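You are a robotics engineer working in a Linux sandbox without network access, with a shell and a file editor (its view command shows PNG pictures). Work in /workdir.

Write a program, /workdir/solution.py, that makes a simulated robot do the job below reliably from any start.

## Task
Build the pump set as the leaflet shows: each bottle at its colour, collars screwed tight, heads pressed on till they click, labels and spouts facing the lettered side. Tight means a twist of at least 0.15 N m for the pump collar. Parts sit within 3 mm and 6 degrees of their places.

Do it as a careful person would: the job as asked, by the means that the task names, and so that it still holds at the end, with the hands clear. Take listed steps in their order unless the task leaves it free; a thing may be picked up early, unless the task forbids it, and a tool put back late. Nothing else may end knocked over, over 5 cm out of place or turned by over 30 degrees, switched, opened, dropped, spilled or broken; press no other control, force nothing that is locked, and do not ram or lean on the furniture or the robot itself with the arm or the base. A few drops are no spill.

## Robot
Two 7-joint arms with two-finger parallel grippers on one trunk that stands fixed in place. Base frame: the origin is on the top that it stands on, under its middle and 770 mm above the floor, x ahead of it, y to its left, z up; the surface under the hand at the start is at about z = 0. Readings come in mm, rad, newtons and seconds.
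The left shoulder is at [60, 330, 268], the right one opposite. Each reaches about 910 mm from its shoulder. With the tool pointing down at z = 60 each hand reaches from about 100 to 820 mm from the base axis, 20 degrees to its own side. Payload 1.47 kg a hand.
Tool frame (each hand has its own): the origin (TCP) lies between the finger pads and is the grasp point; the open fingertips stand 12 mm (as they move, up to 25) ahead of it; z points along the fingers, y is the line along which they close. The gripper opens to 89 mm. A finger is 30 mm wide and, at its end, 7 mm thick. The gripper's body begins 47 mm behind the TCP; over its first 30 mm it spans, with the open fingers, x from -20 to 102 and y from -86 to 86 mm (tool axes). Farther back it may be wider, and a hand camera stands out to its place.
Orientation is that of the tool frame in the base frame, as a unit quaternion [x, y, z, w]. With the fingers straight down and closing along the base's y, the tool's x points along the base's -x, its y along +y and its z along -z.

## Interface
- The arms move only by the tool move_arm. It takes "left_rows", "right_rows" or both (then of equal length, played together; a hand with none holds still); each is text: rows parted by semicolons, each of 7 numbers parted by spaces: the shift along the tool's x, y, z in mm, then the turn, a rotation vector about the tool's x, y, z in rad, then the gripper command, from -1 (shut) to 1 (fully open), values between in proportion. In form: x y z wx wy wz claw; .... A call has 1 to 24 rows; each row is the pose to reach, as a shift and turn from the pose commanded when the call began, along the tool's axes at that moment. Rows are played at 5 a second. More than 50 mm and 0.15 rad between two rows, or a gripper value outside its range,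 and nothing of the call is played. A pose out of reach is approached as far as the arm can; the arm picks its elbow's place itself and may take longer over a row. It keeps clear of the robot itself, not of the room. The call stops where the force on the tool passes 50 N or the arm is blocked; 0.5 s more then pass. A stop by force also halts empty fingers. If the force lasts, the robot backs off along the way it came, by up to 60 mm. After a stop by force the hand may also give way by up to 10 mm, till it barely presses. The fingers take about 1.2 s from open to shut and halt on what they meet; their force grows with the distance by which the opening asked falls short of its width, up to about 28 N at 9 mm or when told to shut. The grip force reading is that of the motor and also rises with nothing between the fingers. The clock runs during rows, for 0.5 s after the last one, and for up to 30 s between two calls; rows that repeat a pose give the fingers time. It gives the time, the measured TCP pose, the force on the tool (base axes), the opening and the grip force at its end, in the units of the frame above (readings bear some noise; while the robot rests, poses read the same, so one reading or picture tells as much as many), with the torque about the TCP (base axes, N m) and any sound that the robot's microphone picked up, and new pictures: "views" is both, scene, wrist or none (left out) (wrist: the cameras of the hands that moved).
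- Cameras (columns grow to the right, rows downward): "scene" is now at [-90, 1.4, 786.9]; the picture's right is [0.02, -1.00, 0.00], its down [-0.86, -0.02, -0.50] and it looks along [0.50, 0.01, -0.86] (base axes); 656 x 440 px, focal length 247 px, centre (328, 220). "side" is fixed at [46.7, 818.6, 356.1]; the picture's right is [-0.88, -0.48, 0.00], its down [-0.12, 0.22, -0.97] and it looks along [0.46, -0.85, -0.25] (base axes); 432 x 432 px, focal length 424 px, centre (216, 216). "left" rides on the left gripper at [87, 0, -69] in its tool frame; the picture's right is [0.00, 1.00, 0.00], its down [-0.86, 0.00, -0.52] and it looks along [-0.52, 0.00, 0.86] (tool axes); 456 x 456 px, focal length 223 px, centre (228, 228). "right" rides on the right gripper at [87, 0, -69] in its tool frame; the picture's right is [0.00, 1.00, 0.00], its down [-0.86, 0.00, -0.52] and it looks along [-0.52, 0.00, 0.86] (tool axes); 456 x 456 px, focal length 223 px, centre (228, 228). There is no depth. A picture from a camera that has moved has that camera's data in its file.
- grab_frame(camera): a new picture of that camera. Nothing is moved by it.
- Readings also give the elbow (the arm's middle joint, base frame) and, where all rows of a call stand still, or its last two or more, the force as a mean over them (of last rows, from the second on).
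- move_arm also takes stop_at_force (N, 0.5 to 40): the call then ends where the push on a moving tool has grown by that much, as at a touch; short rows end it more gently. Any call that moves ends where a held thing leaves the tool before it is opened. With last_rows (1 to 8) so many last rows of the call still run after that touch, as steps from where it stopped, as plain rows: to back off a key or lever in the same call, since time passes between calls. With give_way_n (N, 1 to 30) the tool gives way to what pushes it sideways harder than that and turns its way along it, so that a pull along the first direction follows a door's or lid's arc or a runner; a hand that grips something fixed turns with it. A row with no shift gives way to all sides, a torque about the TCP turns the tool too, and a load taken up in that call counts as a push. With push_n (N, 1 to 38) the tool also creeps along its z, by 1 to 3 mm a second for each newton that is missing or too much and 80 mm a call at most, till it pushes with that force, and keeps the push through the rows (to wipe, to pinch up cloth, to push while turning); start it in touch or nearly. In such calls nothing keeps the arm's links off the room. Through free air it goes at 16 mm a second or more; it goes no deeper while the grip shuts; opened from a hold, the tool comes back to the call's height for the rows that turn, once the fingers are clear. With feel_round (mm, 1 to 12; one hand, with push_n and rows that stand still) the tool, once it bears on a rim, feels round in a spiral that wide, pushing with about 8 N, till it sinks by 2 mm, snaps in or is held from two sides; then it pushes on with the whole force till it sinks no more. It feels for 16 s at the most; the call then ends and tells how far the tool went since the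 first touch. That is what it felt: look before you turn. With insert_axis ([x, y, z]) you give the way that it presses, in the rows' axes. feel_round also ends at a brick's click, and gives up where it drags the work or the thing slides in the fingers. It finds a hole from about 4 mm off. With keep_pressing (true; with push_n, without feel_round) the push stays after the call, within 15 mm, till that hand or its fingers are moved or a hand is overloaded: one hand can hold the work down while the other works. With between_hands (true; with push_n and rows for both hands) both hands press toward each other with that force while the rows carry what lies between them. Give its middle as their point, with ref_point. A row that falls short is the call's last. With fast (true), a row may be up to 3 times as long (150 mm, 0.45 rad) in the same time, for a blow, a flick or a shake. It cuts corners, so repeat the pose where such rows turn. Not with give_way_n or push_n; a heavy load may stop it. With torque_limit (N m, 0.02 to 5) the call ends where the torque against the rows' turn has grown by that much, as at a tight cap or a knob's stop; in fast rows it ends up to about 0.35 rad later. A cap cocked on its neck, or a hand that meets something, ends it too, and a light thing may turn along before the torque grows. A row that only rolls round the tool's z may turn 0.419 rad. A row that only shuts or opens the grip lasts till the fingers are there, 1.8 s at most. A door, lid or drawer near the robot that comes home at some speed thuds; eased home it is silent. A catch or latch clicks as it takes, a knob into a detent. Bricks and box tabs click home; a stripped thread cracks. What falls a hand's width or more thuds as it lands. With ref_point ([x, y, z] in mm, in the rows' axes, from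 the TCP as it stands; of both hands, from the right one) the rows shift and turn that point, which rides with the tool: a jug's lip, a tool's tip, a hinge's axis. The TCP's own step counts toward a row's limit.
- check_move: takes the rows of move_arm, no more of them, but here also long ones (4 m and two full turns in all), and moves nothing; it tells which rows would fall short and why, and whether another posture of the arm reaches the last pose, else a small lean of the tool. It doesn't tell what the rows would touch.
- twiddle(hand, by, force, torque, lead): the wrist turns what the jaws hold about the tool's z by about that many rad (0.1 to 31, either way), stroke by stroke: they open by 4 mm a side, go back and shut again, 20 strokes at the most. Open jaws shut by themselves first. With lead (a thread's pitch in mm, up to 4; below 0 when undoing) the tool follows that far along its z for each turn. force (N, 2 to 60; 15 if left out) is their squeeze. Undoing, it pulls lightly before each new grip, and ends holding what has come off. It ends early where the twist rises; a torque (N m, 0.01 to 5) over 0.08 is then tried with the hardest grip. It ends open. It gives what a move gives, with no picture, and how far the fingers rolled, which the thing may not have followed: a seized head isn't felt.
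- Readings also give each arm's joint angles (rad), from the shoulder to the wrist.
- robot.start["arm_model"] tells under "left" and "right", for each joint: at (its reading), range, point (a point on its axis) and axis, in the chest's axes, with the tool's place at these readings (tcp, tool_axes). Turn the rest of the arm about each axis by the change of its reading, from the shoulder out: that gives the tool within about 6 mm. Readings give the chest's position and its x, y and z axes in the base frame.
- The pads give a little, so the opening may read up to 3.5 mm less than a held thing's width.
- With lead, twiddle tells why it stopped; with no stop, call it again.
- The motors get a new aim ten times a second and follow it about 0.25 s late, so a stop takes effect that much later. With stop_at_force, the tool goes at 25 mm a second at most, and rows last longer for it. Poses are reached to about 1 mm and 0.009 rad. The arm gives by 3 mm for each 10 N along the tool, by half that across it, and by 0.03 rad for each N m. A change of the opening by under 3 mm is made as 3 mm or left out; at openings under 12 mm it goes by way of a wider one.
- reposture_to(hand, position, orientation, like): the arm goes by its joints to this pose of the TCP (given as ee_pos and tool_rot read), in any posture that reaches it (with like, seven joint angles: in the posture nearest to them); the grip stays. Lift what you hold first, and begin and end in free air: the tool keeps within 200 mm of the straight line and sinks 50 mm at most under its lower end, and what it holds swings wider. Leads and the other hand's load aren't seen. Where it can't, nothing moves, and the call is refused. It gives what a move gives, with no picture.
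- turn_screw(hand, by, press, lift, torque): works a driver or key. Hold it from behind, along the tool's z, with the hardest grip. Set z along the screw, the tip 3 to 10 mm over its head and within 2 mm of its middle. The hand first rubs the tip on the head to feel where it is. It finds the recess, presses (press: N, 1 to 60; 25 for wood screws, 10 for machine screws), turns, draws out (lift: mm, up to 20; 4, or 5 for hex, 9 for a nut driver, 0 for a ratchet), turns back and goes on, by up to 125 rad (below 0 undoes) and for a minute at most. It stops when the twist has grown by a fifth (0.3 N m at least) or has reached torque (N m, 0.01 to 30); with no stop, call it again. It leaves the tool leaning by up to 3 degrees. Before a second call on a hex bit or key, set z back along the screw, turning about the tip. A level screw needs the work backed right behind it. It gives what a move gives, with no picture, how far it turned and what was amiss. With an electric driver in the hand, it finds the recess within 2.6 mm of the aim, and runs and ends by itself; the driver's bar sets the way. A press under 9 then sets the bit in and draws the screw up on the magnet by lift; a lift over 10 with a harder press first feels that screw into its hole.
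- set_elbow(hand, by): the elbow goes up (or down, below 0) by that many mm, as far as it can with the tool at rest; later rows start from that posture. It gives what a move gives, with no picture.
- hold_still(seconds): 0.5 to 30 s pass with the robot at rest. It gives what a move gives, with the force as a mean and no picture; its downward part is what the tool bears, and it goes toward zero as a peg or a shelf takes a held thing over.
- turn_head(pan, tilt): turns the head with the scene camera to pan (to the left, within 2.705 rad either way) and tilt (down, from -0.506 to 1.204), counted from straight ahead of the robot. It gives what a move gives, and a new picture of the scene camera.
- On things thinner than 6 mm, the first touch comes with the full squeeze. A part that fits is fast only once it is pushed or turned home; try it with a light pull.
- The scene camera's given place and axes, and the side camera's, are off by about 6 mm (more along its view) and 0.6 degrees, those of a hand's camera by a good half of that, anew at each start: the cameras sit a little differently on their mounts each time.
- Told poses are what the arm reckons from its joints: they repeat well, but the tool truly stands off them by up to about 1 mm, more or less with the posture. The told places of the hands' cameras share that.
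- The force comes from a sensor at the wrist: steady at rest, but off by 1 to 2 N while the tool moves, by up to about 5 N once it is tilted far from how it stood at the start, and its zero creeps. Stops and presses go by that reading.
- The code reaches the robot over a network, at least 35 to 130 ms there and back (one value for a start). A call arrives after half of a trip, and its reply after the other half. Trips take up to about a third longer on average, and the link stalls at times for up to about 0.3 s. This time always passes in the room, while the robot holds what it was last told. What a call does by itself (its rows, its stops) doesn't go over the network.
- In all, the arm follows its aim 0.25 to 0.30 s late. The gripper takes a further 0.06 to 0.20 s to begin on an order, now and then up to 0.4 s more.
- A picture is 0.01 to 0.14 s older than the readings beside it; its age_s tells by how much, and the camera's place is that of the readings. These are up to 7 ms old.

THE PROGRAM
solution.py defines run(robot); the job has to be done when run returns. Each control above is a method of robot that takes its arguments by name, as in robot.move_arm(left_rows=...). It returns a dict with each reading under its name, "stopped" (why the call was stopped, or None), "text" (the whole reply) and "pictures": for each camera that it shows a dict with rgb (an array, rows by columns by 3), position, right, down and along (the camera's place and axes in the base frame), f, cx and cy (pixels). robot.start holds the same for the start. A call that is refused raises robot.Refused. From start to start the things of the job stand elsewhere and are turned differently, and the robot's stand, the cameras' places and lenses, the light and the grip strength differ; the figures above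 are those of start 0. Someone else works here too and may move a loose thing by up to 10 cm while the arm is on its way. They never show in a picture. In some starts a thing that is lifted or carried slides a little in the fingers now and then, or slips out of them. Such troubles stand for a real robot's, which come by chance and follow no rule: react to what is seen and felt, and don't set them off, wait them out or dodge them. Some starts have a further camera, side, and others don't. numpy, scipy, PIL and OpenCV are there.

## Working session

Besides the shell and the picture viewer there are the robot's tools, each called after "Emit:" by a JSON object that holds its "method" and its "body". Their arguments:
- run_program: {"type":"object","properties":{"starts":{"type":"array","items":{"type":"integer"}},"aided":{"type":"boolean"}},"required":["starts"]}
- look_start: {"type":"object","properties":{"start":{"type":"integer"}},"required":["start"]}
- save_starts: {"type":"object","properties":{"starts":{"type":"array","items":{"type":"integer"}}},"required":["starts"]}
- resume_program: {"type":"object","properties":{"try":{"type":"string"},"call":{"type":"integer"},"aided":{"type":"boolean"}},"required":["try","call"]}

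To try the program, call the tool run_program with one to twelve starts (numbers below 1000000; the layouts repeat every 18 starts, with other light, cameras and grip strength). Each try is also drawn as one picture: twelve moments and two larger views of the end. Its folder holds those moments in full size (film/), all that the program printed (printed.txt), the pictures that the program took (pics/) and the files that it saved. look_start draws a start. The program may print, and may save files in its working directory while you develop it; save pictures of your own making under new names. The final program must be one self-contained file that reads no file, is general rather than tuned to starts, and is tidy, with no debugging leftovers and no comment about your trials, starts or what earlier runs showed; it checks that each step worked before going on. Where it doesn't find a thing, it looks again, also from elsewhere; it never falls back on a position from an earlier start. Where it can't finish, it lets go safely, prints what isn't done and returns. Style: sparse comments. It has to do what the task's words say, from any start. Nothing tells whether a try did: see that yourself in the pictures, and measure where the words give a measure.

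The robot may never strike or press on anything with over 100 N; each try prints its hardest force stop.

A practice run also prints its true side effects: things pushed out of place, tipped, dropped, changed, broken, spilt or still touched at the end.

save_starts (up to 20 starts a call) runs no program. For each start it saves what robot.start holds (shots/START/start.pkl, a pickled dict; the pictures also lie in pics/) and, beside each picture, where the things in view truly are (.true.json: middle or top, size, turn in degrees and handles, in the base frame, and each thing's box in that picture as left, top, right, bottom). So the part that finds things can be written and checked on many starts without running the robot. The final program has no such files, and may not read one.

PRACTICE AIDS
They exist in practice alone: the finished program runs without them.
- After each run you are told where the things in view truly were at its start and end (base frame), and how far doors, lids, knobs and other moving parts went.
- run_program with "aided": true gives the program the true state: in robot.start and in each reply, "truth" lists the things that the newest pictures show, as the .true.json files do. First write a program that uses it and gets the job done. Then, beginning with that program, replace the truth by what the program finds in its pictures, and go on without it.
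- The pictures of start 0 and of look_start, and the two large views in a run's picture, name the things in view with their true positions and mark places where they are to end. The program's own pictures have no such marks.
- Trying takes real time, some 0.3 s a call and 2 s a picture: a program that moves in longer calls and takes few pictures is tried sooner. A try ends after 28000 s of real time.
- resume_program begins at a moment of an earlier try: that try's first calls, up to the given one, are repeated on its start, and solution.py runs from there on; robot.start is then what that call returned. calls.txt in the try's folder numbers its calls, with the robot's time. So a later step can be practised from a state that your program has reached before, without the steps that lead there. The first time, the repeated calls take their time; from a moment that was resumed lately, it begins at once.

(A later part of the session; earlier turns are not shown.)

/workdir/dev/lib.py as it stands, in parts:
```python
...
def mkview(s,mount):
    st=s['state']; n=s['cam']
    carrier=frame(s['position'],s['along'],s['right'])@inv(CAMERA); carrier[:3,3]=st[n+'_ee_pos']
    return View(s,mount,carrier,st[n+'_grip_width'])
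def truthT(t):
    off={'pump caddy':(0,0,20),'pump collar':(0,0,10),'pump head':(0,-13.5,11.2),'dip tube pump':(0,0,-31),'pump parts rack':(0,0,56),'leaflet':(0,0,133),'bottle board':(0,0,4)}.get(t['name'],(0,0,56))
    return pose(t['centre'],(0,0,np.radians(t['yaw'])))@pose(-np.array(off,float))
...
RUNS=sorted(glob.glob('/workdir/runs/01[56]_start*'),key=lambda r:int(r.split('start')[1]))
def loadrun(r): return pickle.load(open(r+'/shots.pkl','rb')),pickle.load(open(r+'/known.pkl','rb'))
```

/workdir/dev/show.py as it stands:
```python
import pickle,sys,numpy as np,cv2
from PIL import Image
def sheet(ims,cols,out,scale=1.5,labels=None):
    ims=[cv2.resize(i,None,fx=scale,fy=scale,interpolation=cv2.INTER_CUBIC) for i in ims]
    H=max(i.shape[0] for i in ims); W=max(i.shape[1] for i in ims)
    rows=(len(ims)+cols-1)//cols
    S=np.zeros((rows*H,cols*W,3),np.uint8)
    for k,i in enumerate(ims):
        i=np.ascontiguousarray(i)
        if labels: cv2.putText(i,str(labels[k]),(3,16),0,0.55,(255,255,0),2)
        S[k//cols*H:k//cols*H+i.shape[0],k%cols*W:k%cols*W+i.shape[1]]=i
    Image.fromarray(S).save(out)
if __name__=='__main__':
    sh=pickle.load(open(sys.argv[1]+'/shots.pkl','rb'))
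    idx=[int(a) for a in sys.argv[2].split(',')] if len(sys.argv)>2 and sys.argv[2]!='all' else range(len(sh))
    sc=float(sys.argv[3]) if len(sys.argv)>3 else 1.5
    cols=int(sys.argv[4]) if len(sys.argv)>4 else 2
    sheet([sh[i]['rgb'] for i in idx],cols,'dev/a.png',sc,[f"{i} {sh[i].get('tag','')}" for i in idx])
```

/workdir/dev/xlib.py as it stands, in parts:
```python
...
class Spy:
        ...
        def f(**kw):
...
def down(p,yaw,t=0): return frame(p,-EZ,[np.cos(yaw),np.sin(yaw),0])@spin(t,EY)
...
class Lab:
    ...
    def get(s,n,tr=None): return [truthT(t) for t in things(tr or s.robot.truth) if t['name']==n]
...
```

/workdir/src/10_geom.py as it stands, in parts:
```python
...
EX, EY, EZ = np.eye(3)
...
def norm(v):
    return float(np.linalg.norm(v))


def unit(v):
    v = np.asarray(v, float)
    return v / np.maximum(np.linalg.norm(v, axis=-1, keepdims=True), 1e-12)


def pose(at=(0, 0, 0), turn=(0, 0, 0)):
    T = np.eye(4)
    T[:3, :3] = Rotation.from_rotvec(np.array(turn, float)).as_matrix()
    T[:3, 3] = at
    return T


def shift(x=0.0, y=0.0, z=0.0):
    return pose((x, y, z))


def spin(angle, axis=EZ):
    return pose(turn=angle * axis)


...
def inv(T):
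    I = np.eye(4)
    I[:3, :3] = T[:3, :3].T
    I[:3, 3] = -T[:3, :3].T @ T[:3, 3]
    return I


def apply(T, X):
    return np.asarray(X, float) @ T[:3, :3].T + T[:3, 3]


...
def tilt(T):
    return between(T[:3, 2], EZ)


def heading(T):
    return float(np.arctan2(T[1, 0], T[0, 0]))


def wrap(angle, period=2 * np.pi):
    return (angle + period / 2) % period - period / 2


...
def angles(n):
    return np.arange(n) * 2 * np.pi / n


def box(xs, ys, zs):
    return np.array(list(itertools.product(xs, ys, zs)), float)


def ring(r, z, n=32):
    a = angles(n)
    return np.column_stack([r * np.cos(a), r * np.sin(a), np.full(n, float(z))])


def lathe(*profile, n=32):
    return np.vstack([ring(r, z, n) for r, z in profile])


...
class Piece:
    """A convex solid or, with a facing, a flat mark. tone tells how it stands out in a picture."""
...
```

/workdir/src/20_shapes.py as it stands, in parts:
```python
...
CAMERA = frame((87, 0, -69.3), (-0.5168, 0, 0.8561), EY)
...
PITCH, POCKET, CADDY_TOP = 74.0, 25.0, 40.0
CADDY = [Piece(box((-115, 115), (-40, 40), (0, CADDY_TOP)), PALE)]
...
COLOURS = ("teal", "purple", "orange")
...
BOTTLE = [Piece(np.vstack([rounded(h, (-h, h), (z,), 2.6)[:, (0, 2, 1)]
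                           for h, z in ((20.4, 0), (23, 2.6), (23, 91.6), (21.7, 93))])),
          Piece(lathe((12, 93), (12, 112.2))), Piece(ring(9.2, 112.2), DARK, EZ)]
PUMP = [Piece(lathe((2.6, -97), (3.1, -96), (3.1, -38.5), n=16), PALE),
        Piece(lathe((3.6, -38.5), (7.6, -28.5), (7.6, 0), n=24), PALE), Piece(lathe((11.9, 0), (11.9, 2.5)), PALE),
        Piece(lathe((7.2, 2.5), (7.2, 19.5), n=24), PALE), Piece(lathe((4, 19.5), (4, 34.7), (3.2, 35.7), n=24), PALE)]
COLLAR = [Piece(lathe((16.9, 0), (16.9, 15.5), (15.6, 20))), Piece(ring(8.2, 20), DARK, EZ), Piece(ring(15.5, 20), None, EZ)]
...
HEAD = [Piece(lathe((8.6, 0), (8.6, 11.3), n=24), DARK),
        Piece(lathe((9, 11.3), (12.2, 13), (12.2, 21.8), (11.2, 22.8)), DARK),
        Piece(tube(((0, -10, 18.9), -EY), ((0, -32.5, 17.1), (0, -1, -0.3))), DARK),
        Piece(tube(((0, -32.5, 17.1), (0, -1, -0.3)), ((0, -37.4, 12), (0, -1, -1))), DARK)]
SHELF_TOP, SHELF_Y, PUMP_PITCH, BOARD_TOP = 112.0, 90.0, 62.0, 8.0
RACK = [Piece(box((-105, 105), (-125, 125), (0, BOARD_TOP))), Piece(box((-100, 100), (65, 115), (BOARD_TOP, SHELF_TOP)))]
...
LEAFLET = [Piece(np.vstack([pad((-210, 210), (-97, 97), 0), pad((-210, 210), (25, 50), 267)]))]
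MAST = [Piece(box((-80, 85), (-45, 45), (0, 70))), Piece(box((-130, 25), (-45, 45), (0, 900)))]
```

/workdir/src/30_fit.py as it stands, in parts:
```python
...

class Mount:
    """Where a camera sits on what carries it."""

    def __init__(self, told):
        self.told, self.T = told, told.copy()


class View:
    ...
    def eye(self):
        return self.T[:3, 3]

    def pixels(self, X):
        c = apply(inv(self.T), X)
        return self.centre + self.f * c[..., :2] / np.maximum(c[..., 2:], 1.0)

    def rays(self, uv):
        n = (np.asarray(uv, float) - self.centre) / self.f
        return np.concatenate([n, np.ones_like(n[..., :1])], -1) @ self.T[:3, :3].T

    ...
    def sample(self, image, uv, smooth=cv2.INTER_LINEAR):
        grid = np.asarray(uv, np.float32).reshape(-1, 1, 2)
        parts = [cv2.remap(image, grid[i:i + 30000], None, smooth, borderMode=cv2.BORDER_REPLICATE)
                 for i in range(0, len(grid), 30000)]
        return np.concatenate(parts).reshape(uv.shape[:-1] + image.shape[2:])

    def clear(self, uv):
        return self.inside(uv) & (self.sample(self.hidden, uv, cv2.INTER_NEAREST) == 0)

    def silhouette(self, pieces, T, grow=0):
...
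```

View /workdir/dev/a.png

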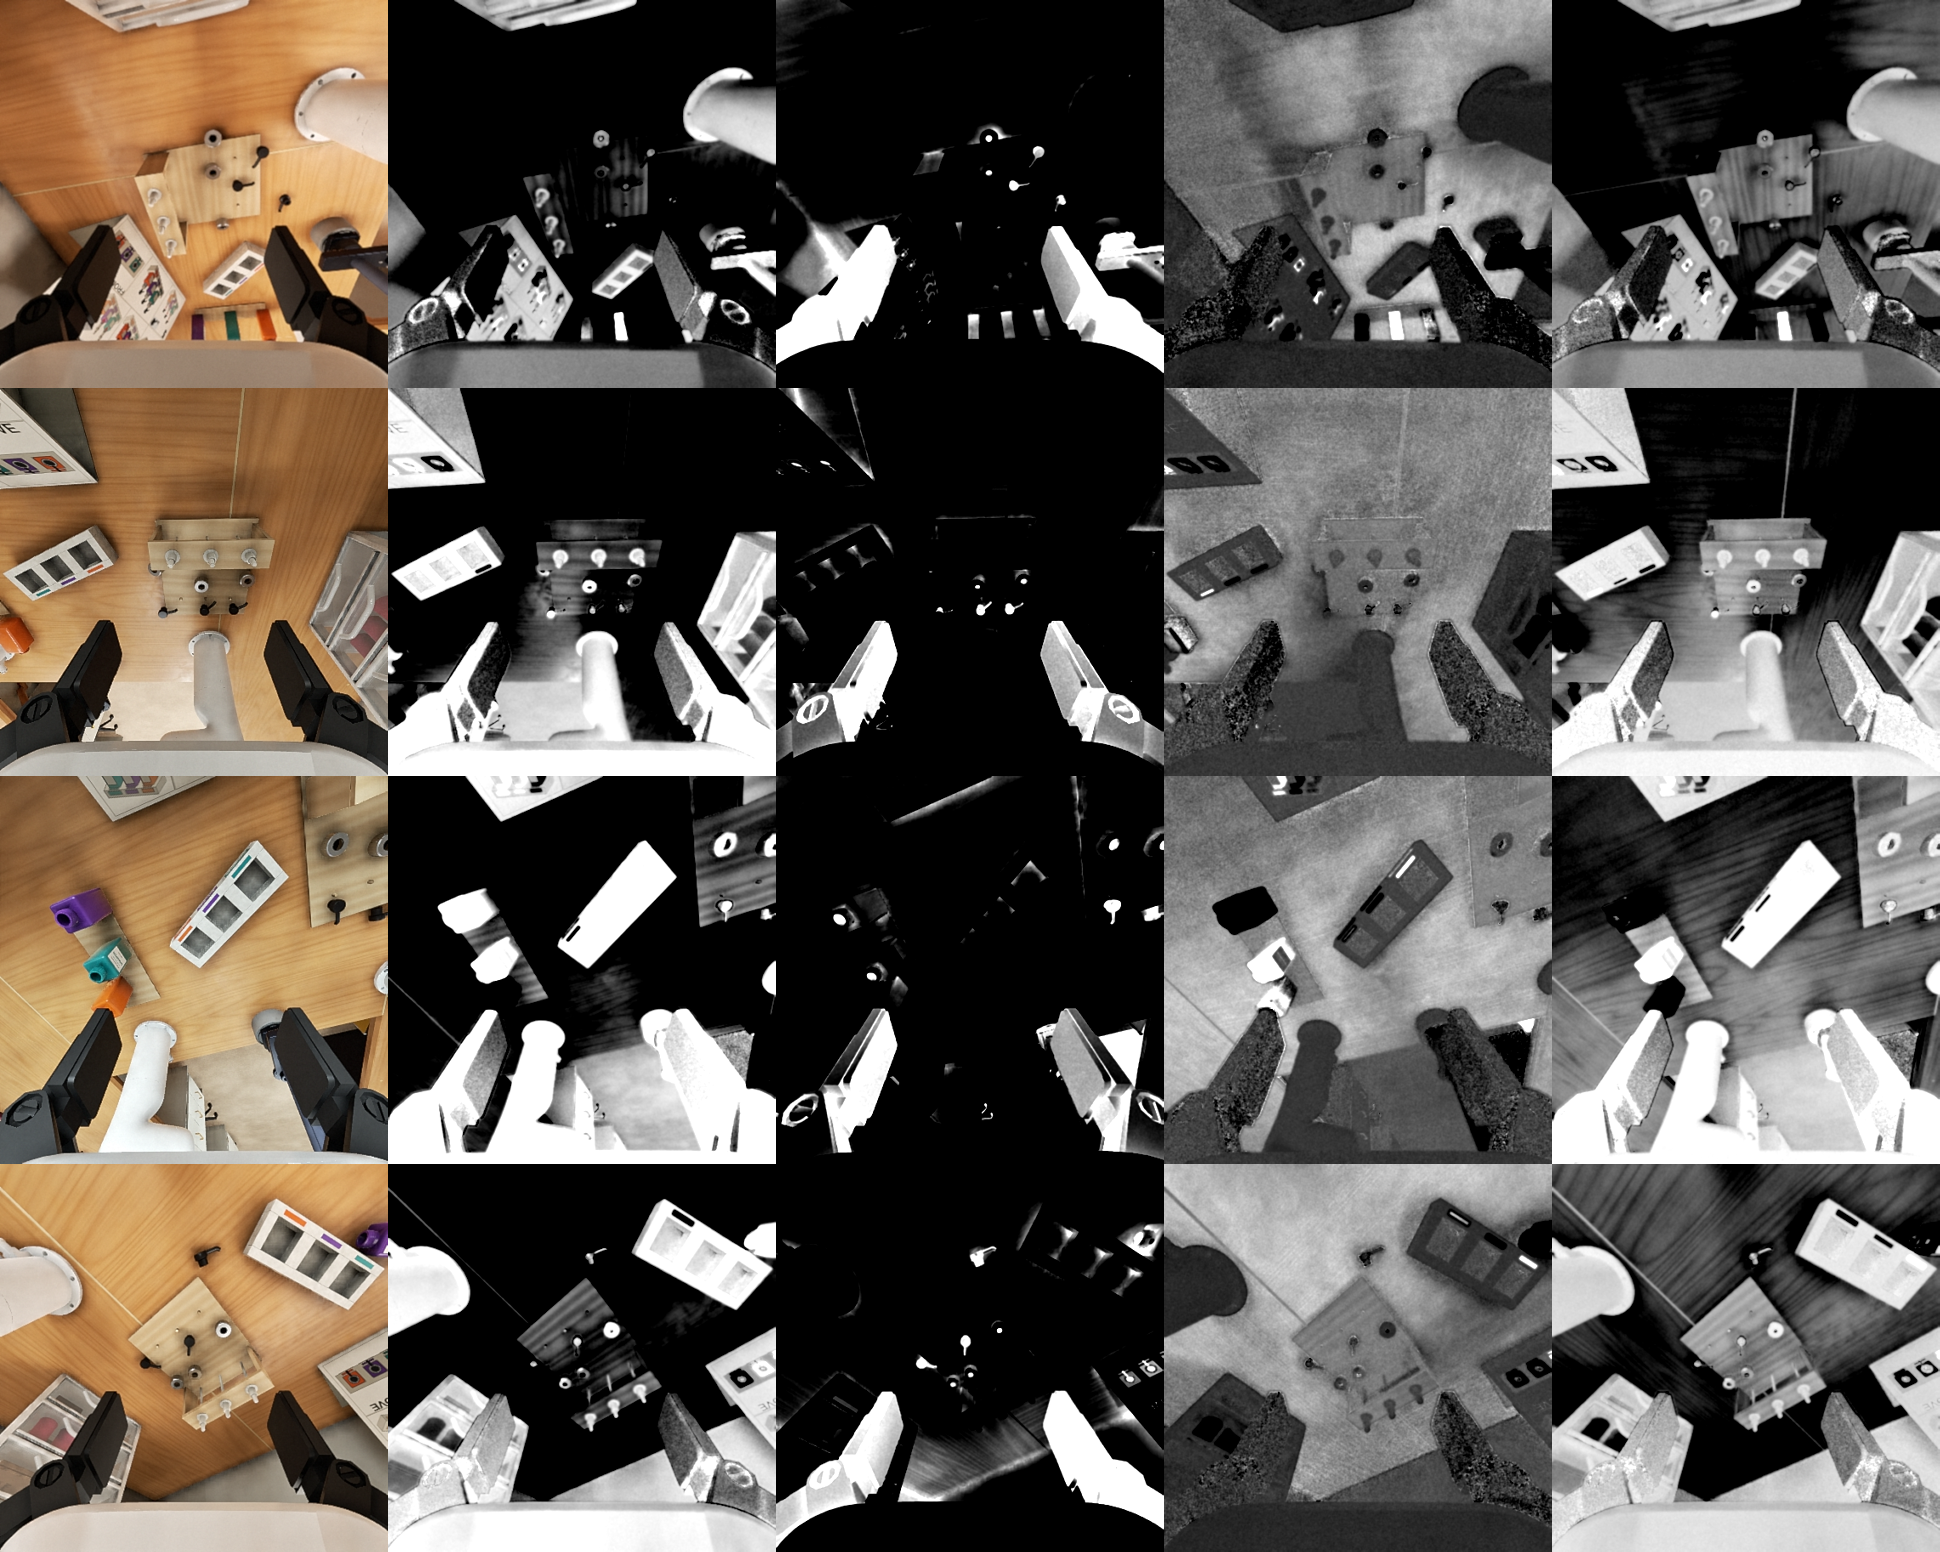

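```bash
cd /workdir && python3 - <<'E'
s=open('src/30_fit.py').read()
s=s.replace('''class Mount:
    """Where a camera sits on what carries it."""

    def __init__(self, told):
        self.told, self.T = told, told.copy()
''','''class Mount:
    """Where a camera sits on what carries it, and the gains that undo its colour cast."""

    def __init__(self, told):
        self.told, self.T = told, told.copy()
        self.gains = np.ones(3, np.float32)
''')
open('src/30_fit.py','w').write(s)
E
cat > src/40_find.py <<'E'


# ---------------------------------------------------------------- finding things

def ramp(x, zero, one):
    return np.clip((x - zero) / (one - zero), 0, 1)


def balance(views):
    """Sets a camera's gains so that the table has the colour of wood."""
    spots = np.array([(x, y, 0) for x in range(120, 520, 10) for y in range(-480, 500, 10)], float)
    seen = []
    for view in views:
        uv = view.pixels(spots)
        seen.append(view.sample(view.rgb, uv)[view.clear(uv) & (np.linalg.norm(spots - view.eye, axis=1) < 520)])
    seen = np.vstack(seen) + 8
    views[0].mount.gains = np.float32((1.27, 1, 0.68) / np.median(seen / seen[:, 1:2], axis=0))


@functools.lru_cache(24)
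def tints(view):
    """Layers from 0 to 1 that tell how much each pixel looks like each material."""
    r, g, b = cv2.split(np.log(cv2.GaussianBlur(view.rgb * view.mount.gains, (0, 0), 0.7) + 12))
    light = (r + g + b) / 3
    light -= np.median(light[view.hidden == 0])
    layers = {"teal": ramp(g - r, 0.08, 0.25), "purple": ramp(b - g, 0.1, 0.3) * ramp(r - g, 0, 0.1),
              "orange": ramp(r - g, 0.4, 0.55) * ramp(b - g, 0.1, -0.1), "dark": ramp(light, -0.1, -1.1),
              "board": ramp(r - g, 0.34, 0.08) * ramp(g - b, 0.02, 0.12)}
    grey = ramp(r - b, 0.5, 0.1) * (1 - layers["teal"]) * (1 - layers["purple"])
    return dict(layers, grey=grey, white=grey * ramp(light, -0.3, 0.2))


@functools.lru_cache(24)
def steepness(view):
    """A weight for each pixel: high where it looks straight down."""
    uv = np.dstack(np.meshgrid(*map(np.arange, view.size)))
    return (ramp(-unit(view.rays(uv))[..., 2], 0.35, 1) ** 1.5 * (view.hidden == 0)).astype(np.float32)


def sweep(views, probes, turns, low, high, cell, screens=()):
    """Scores the shape, turned each way, at each place of a level grid. Returns the scores and the places.

    A probe is a material, a weight and the shape's points that should (or, below 0, should not) show it.
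    """
    size = np.round((np.array(high) - low) / cell).astype(int) + 1
    edge = int(max(np.linalg.norm(points, axis=1).max() for _, _, points in probes) / cell + 60 / cell) + 1
    whole = tuple(int(n) for n in size[::-1] + 2 * edge)
    corners = np.float32([(0, 0), (0, 1), (1, 0), (1, 1)]) * 50

    @functools.lru_cache(None)
    def sights(z):
        found = []
        for view in views:
            X = np.column_stack([low + (corners[:, ::-1] - edge) * cell, np.full(4, z)])
            c = apply(inv(view.T), X)
            c = np.column_stack([view.f * c[:, :2] + c[:, 2:] * view.centre, c[:, 2]])
            H = np.column_stack([(c[2] - c[0]) / 50, (c[1] - c[0]) / 50, c[0]])
            weight = steepness(view) * np.float32((400 / max(view.eye[2] - z, 100)) ** 1.5)
            tall = [(Piece(np.maximum(apply(T, piece.points), (-1e4, -1e4, z)), facing=EZ)) for pieces, T in screens
                    for piece in pieces if apply(T, piece.points)[:, 2].max() > z + 10]
            weight = weight * (1 - view.silhouette(tall, np.eye(4)))
            found.append((H, cv2.warpPerspective(weight, H, whole, flags=cv2.INTER_LINEAR | cv2.WARP_INVERSE_MAP)))
        return found

    @functools.lru_cache(None)
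    def level(tint, z):
        flags = cv2.INTER_LINEAR | cv2.WARP_INVERSE_MAP
        total = sum(weight * cv2.warpPerspective(tints(view)[tint], H, whole, flags=flags)
                    for view, (H, weight) in zip(views, sights(z)))
        return total / (sum(weight for _, weight in sights(z)) + 0.1)

    scores = np.zeros((len(turns), *size), np.float32)
    for score, T in zip(scores, turns):
        for tint, weight, points in probes:
            cells = np.round(apply(T, points) / (cell, cell, 4)).astype(int) + (edge, edge, 0)
            score += weight / len(points) * sum(level(tint, 4 * max(k, 0))[i:i + size[0], j:j + size[1]] for i, j, k in cells)
    return scores, low + cell * np.dstack(np.meshgrid(*map(np.arange, size), indexing="ij"))


def peaks(scores, places, turns, count, apart):
    """The best poses, each some way from the others."""
    best, found = scores.max(0), []
    for _ in range(count):
        i, j = np.unravel_index(best.argmax(), best.shape)
        found.append((float(best[i, j]), shift(*places[i, j]) @ turns[scores[:, i, j].argmax()]))
        best = np.where(np.linalg.norm(places - places[i, j], axis=2) < apart, -9, best)
    return found


def grid(xs, ys, z):
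    return box(xs, ys, [z])


def border(x, y, z, step):
    xs, ys = (np.linspace(*span, int(abs(span[1] - span[0]) / step) + 2) for span in (x, y))
    return np.vstack([grid(xs, y, z), grid(x, ys[1:-1], z)])


CADDY_PROBES = [("white", 1, np.vstack([grid(np.linspace(-108, 108, 11), [33], 40), grid((-107, -37, 37, 107), (-32, -10, 10), 40)])),
                ("white", -0.7, border((-128, 128), (-53, 53), 40, 30))]
CADDY_PROBES += [(colour, 0.4, grid(PITCH * (k - 1) + np.array([-12, 0, 12]), (-35, -31), 40)) for k, colour in enumerate(COLOURS)]

RACK_PROBES = [("board", 1, border((-96, 96), (-116, 30), 8, 25)), ("board", -1, border((-116, 116), (-136, 30), 4, 25)[::1]),
               ("board", 0.5, grid((-90, -31, 31, 90), (72, 90, 108), 112)),
               ("white", 0.5, grid((-PUMP_PITCH, 0, PUMP_PITCH), [SHELF_Y], 120))]
RACK_PROBES[1] = ("board", -1, RACK_PROBES[1][2][(RACK_PROBES[1][2][:, 1] < 29) | (np.abs(RACK_PROBES[1][2][:, 0]) > 110)])

LEAFLET_PROBES = [("grey", 1, np.vstack([grid(np.linspace(-195, 195, 12), [-97 + 0.46 * z], z) for z in (16, 48, 100)])),
                  ("grey", -1, np.vstack([grid(np.linspace(-195, 195, 12), [-115], 0), grid((-235, 235), (-95, -70, -45), 0)]))]
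FLOOR = np.array([20, -620]), np.array([760, 640])
E
cat > dev/d1.py <<'E'
from lib import *
def getviews(r):
    sh,kn=loadrun(r); M={c:Mount(CAMERA) for c in('left','right')}
    vs=[mkview(s,M[s['cam']]) for s in sh]
    for c in M: balance([v for v,s in zip(vs,sh) if s['cam']==c and s['tag']=='survey'])
    return sh,kn,vs,M
def err(T,U): return '(%.0f %.0f %.0f°)'%(*(T[:2,3]-U[:2,3]),np.degrees(wrap(heading(T)-heading(U))))
if __name__=='__main__':
  for r in RUNS:
    sh,kn,vs,M=getviews(r); sv=vs[:8]; get=lambda n:[truthT(t) for t in kn if n in t['name']]
    line=r[-2:]
    for n,pr,turns,cell in (('caddy',CADDY_PROBES,[spin(a) for a in angles(60)],4),('rack',RACK_PROBES,[spin(a) for a in angles(60)],6),('leaflet',LEAFLET_PROBES,[spin(a) for a in np.radians(np.arange(-130,-49,4))],8)):
        t=time.time(); S,P=sweep(sv,pr,turns,*FLOOR,cell); f=peaks(S,P,turns,2,80)
        line+=' | %s %s %.2f %.2f %.1fs'%(n,err(f[0][1],get(n)[0]),f[0][0],f[1][0],time.time()-t)
    print(line)
E
cd dev && python3 d1.py
```

```text
18 | caddy (-2 -3 2°) 1.26 0.87 0.2s | rack (3 0 -0°) 1.37 0.93 0.1s | leaflet (2 -7 -3°) 0.66 0.49 0.0s
19 | caddy (-2 1 2°) 1.47 0.73 0.2s | rack (7 -2 1°) 1.36 0.88 0.1s | leaflet (0 3 -1°) 0.65 0.49 0.0s
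20 | caddy (1 0 -1°) 1.19 0.76 0.2s | rack (-1 0 -0°) 1.35 0.93 0.1s | leaflet (6 -1 2°) 0.79 0.62 0.0s
21 | caddy (0 1 -2°) 1.14 0.69 0.2s | rack (4 -6 1°) 1.26 0.87 0.0s | leaflet (11 0 2°) 0.73 0.56 0.0s
22 | caddy (0 1 0°) 1.47 0.67 0.1s | rack (6 -4 -1°) 1.38 0.90 0.0s | leaflet (7 -1 2°) 0.62 0.52 0.0s
23 | caddy (-1 -3 1°) 1.46 0.73 0.1s | rack (1 -1 -0°) 1.26 0.88 0.0s | leaflet (0 -7 1°) 0.65 0.48 0.0s
24 | caddy (-1 1 -1°) 1.44 0.83 0.1s | rack (-6 -3 -1°) 1.41 0.96 0.0s | leaflet (2 -3 1°) 0.84 0.65 0.0s
25 | caddy (3 -3 0°) 1.39 0.71 0.1s | rack (2 -1 2°) 1.33 0.89 0.0s | leaflet (7 -5 -1°) 0.69 0.55 0.0s
26 | caddy (1 -2 -1°) 1.45 0.75 0.1s | rack (3 3 -1°) 1.43 0.93 0.0s | leaflet (2 -10 0°) 0.64 0.46 0.0s
27 | caddy (3 2 2°) 1.20 0.67 0.1s | rack (1 2 -1°) 1.25 0.95 0.0s | leaflet (0 2 3°) 0.61 0.49 0.0s
28 | caddy (1 -1 -1°) 1.33 0.67 0.1s | rack (3 0 -0°) 1.47 0.95 0.0s | leaflet (1 4 0°) 0.77 0.56 0.0s
29 | caddy (0 -2 2°) 1.42 0.72 0.1s | rack (1 2 -0°) 1.28 0.84 0.0s | leaflet (7 -2 -2°) 0.62 0.49 0.0s
30 | caddy (2 2 2°) 1.10 0.68 0.1s | rack (-3 -2 3°) 1.19 1.01 0.0s | leaflet (-1 7 -1°) 0.60 0.45 0.0s
31 | caddy (-4 2 -3°) 1.36 0.79 0.1s | rack (2 1 -0°) 1.30 0.97 0.0s | leaflet (4 -7 -2°) 0.70 0.53 0.0s
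32 | caddy (1 -1 -1°) 1.35 0.79 0.1s | rack (1 2 0°) 1.24 0.92 0.1s | leaflet (2 -2 1°) 0.61 0.46 0.0s
33 | caddy (3 3 -2°) 1.34 0.72 0.1s | rack (3 0 -0°) 1.48 0.94 0.0s | leaflet (-6 9 0°) 0.75 0.56 0.0s
34 | caddy (3 1 2°) 1.49 0.75 0.1s | rack (2 3 -0°) 1.36 0.87 0.0s | leaflet (-1 19 -1°) 0.50 0.44 0.0s
35 | caddy (2 1 -1°) 1.25 0.79 0.1s | rack (1 0 -2°) 1.31 0.93 0.1s | leaflet (3 4 2°) 0.69 0.57 0.0s
```

```bash
cd /workdir && cat >> src/40_find.py <<'E'


class Kind:
    """A sort of part: its shape, its looks and the ways it can lie."""

    def __init__(self, name, pieces, probes, lies, period=2 * np.pi):
        self.name, self.pieces, self.probes, self.period = name, pieces, probes, period
        self.points = np.vstack([piece.points for piece in pieces])
        self.middle = np.array([0, 0, (self.points[:, 2].min() + self.points[:, 2].max()) / 2])
        self.rests = []
        for lean, roll in lies:
            T = spin(lean, EX) @ spin(roll) @ pose(-self.middle)
            self.rests.append(shift(z=-apply(T, self.points)[:, 2].min()) @ T)

    def turns(self, count, floors):
        return [shift(z=z) @ spin(a) @ rest for z in floors for rest in self.rests for a in angles(count)
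                if a < self.period - 0.01 or 0.1 < tilt(rest) < 3]


def bottle(colour):
    inside = np.vstack([box((-15, 15), (-15, 15), (10, 35, 60, 85)), [(0, 0, 98), (0, 0, 106)] * 2])
    outside = np.vstack([lathe((34, 20), (34, 75), n=4), ring(22, 108, 4), [(0, 0, -12), (0, 0, 124)] * 2])
    return Kind(colour + " bottle", BOTTLE, [(colour, 1, inside), (colour, -0.5, outside)], [(0, 0), (np.pi / 2, 0)], np.pi / 2)


BOTTLES = [bottle(colour) for colour in COLOURS]
PUMPS = Kind("pump", PUMP, [("white", 1, box([0], [0], (-80, -60, -40, -25, -15, -5, 0, 5, 15, 28))),
                            ("white", -1, lathe((12, -70), (16, -20), (16, 15), n=4))], [(1.48, 0)])
COLLARS = Kind("collar", COLLAR, [("grey", 1, lathe((12.5, 18), n=10)), ("dark", 0.6, lathe((3, 18), n=4)),
                                  ("dark", -0.6, lathe((12.5, 18), n=10)), ("grey", -1, lathe((25, 12), n=10))],
               [(0, 0), (np.pi, 0), (np.pi / 2, 0)], 0.1)
HEADS = Kind("head", HEAD, [("dark", 1, np.vstack([lathe((4, 4), (7, 17), n=4), [(0, -17, 18.5), (0, -25, 18), (0, -33, 16)]])),
                            ("dark", -1, np.vstack([lathe((19, 15), n=8)[[0, 1, 2, 3, 4, 5, 7]], box((-10, 10), (-28,), (17,)),
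                                                    [(0, -19, 4), (0, 0, -7), (0, 0, 30)]]))],
             [(0, 0), (np.pi, 0)] + [(lean, s * 1.75) for lean in (1.3, 1.57) for s in (-1, 1)])
E
cat > dev/d2.py <<'E'
from d1 import *
def big(sv):
    out=[]
    for pr,turns,cell in ((CADDY_PROBES,[spin(a) for a in angles(60)],4),(RACK_PROBES,[spin(a) for a in angles(60)],6),(LEAFLET_PROBES,[spin(a) for a in np.radians(np.arange(-130,-49,4))],8)):
        out.append(peaks(*sweep(sv,pr,turns,*FLOOR,cell),turns,1,80)[0][1])
    return out
def bbc(kind,T):
    X=kind.points; return apply(T,(X.min(0)+X.max(0))/2)
if __name__=='__main__':
  for r in RUNS:
    sh,kn,vs,M=getviews(r); sv=vs[:8]; get=lambda n:[t for t in kn if n in t['name']]
    C,K,Lf=big(sv); scr=[(RACK[1:2],K),(MAST,np.eye(4)),(LEAFLET,Lf),(CADDY[:1],C)]
    line=r[-2:]; t=time.time()
    for kind,c in zip(BOTTLES,COLOURS):
        turns=kind.turns(24,(4,)); f=peaks(*sweep(sv,kind.probes,turns,*FLOOR,5,scr[:3]),turns,2,90); tr=get(c)[0]
        line+=' %s %.0f %d/%d %.2f %.2f|'%(c[0],norm(bbc(kind,f[0][1])-tr['centre']),np.degrees(tilt(f[0][1])),tr['tilt'],f[0][0],f[1][0]); scr.append((BOTTLE,f[0][1]))
    for kind in (COLLARS,HEADS):
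        turns=kind.turns(12,(4,)); f=peaks(*sweep(sv,kind.probes,turns,*FLOOR,3,scr),turns,5,28); trs=get('pump '+kind.name)
        line+=' '+kind.name
        for s,T in f:
            d=min(norm(bbc(kind,T)-tr['centre']) for tr in trs); line+=' %.2f'%s+('*%d'%d if d<20 else '(%d,%d)'%tuple(T[:2,3]))
    print(line.replace('0.','.'),'%.1fs'%(time.time()-t))
E
cd dev && python3 d2.py
```

```text
18 t 9 0/0 .69 .21| p 8 0/0 .66 .15| o 21 89/90 .49 .21| collar 1.06*4 1.03*2 .98*3 .68(480,-620) .63(475,141) head .60*3 .58*4 .46*6 .37(233,202) .36(248,286) 0.8s
19 t 10 0/0 .65 .21| p 13 0/0 .64 .17| o 6 0/0 .65 .18| collar 1.31*4 1.14*4 1.11*4 .72(602,-25) .66(438,97) head .58*4 .50*5 .49(353,280) .49*4 .40(463,292) 0.8s
20 t 11 0/0 .72 .12| p 5 0/0 .64 .09| o 9 0/0 .71 .29| collar .90*5 .82*2 .77*4 .65(555,-134) .65(537,-44) head .55*5 .45(20,544) .45*3 .42(177,85) .38*12 0.8s
21 t 6 0/0 .60 .16| p 4 0/0 .65 .13| o 5 0/13 .50 .17| collar 1.12*6 .97*4 .73*4 .60(131,563) .59(59,-411) head .57*4 .55*4 .51*5 .44(197,247) .44(278,349) 0.8s
22 t 12 0/0 .59 .17| p 11 0/0 .63 .14| o 8 0/0 .65 .24| collar 1.20*4 1.10*4 1.07*5 .73(566,150) .70(68,-408) head .62*3 .59*3 .45(659,175) .44*7 .34*4 0.8s
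23 t 8 0/0 .71 .15| p 10 0/0 .60 .15| o 8 0/0 .67 .18| collar 1.01*1 .87*5 .82(608,312) .70(624,-47) .68*5 head .57*4 .54*3 .45*5 .34(359,263) .34(269,216) 0.8s
24 t 7 0/0 .62 .13| p 14 0/0 .60 .11| o 29 89/90 .57 .12| collar 1.18*2 .99*4 .93(519,-44) .92(522,-83) .90(516,-2) head .52*3 .50(341,278) .47*4 .45*3 .36(140,228) 0.7s
25 t 6 0/0 .59 .12| p 9 89/90 .75 .20| o 14 0/0 .66 .16| collar .73(65,-408) .71(554,330) .70(611,339) .66(558,187) .66(552,229) head .46*4 .43(461,388) .42(671,-83) .39*15 .34(524,379) 0.7s
26 t 7 0/0 .66 .15| p 19 0/15 .71 .11| o 11 0/0 .70 .14| collar 1.17*4 1.12*4 .99*4 .71(217,16) .70(638,363) head .59*4 .54*3 .53*4 .42(560,352) .37(425,-323) 0.8s
27 t 10 0/0 .60 .15| p 5 0/0 .59 .13| o 14 89/90 .61 .16| collar .95*4 .84*4 .77*6 .65(609,58) .65(582,-134) head .49*4 .43(194,182) .38(386,-344) .37(278,-452) .37*12 0.8s
28 t 5 0/0 .61 .17| p 6 0/0 .65 .15| o 11 0/0 .70 .12| collar 1.04*4 1.02*3 .94*5 .71(248,42) .71(572,-22) head .54*4 .52*4 .42(492,304) .37(475,349) .36*7 0.8s
29 t 4 0/0 .67 .14| p 6 0/0 .66 .12| o 4 0/0 .64 .16| collar .93*4 .92(588,214) .89(594,172) .87*5 .83*4 head .51*4 .46*9 .42*5 .42(464,-314) .42(494,-314) 0.8s
30 t 9 0/0 .50 .09| p 6 0/0 .61 .09| o 8 0/0 .69 .14| collar .78(618,187) .74(621,232) .73(615,151) .71(619,-89) .65*5 head .39(236,-233) .38(407,-308) .36(155,-566) .36*5 .34(440,-311) 0.7s
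31 t 15 0/0 .62 .13| p 12 0/0 .57 .14| o 4 0/0 .62 .26| collar 1.05*6 1.04*4 .94*5 .87(486,172) .86(489,214) head .62*3 .59*3 .53*4 .38(746,414) .34(248,-224) 0.7s
32 t 8 0/0 .61 .17| p 11 0/0 .59 .14| o 15 89/90 .48 .17| collar 1.01*4 .90*5 .86*4 .70(257,348) .68(62,-411) head .49*3 .49*4 .45*6 .41(290,370) .39(254,275) 0.8s
33 t 11 0/0 .63 .14| p 5 89/90 .56 .17| o 11 0/0 .61 .12| collar 1.15*4 1.04*4 .89*4 .75(420,174) .73(62,-411) head .51(416,166) .50(386,154) .50*2 .49*4 .46(713,439) 0.8s
34 t 8 0/0 .66 .16| p 4 0/12 .63 .16| o 11 0/0 .66 .14| collar 1.14*4 1.13*3 1.02*4 .75(209,-442) .69(132,-502) head .63*5 .62*4 .61*3 .46(437,337) .38(464,355) 0.8s
35 t 9 0/0 .58 .11| p 9 0/0 .61 .10| o 5 89/90 .63 .20| collar .99*4 .82*4 .77*4 .72(510,58) .69(62,-411) head .51(668,-83) .50*5 .49*5 .43(737,423) .42*4 0.8s
```

```bash
cd /workdir/dev && cat > v1.py <<'E'
from d1 import *
ims=[]
for k in (7,12):
    sh,kn,vs,M=getviews(RUNS[k]); print(M['right'].gains)
    ims+=[v.rgb.astype('u1')[:330] for v in vs[4:8]]
    ims+=[np.dstack([tints(v)['dark'],tints(v)['grey'],tints(v)['grey']])[:330].__mul__(255).astype('u1') for v in vs[4:8]]
sheet(ims,4,'a.png',1.05)
E
python3 v1.py
```

```text
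[1.0514655 1.        0.9403824]
[1.0550692 1.        0.890298 ]
```

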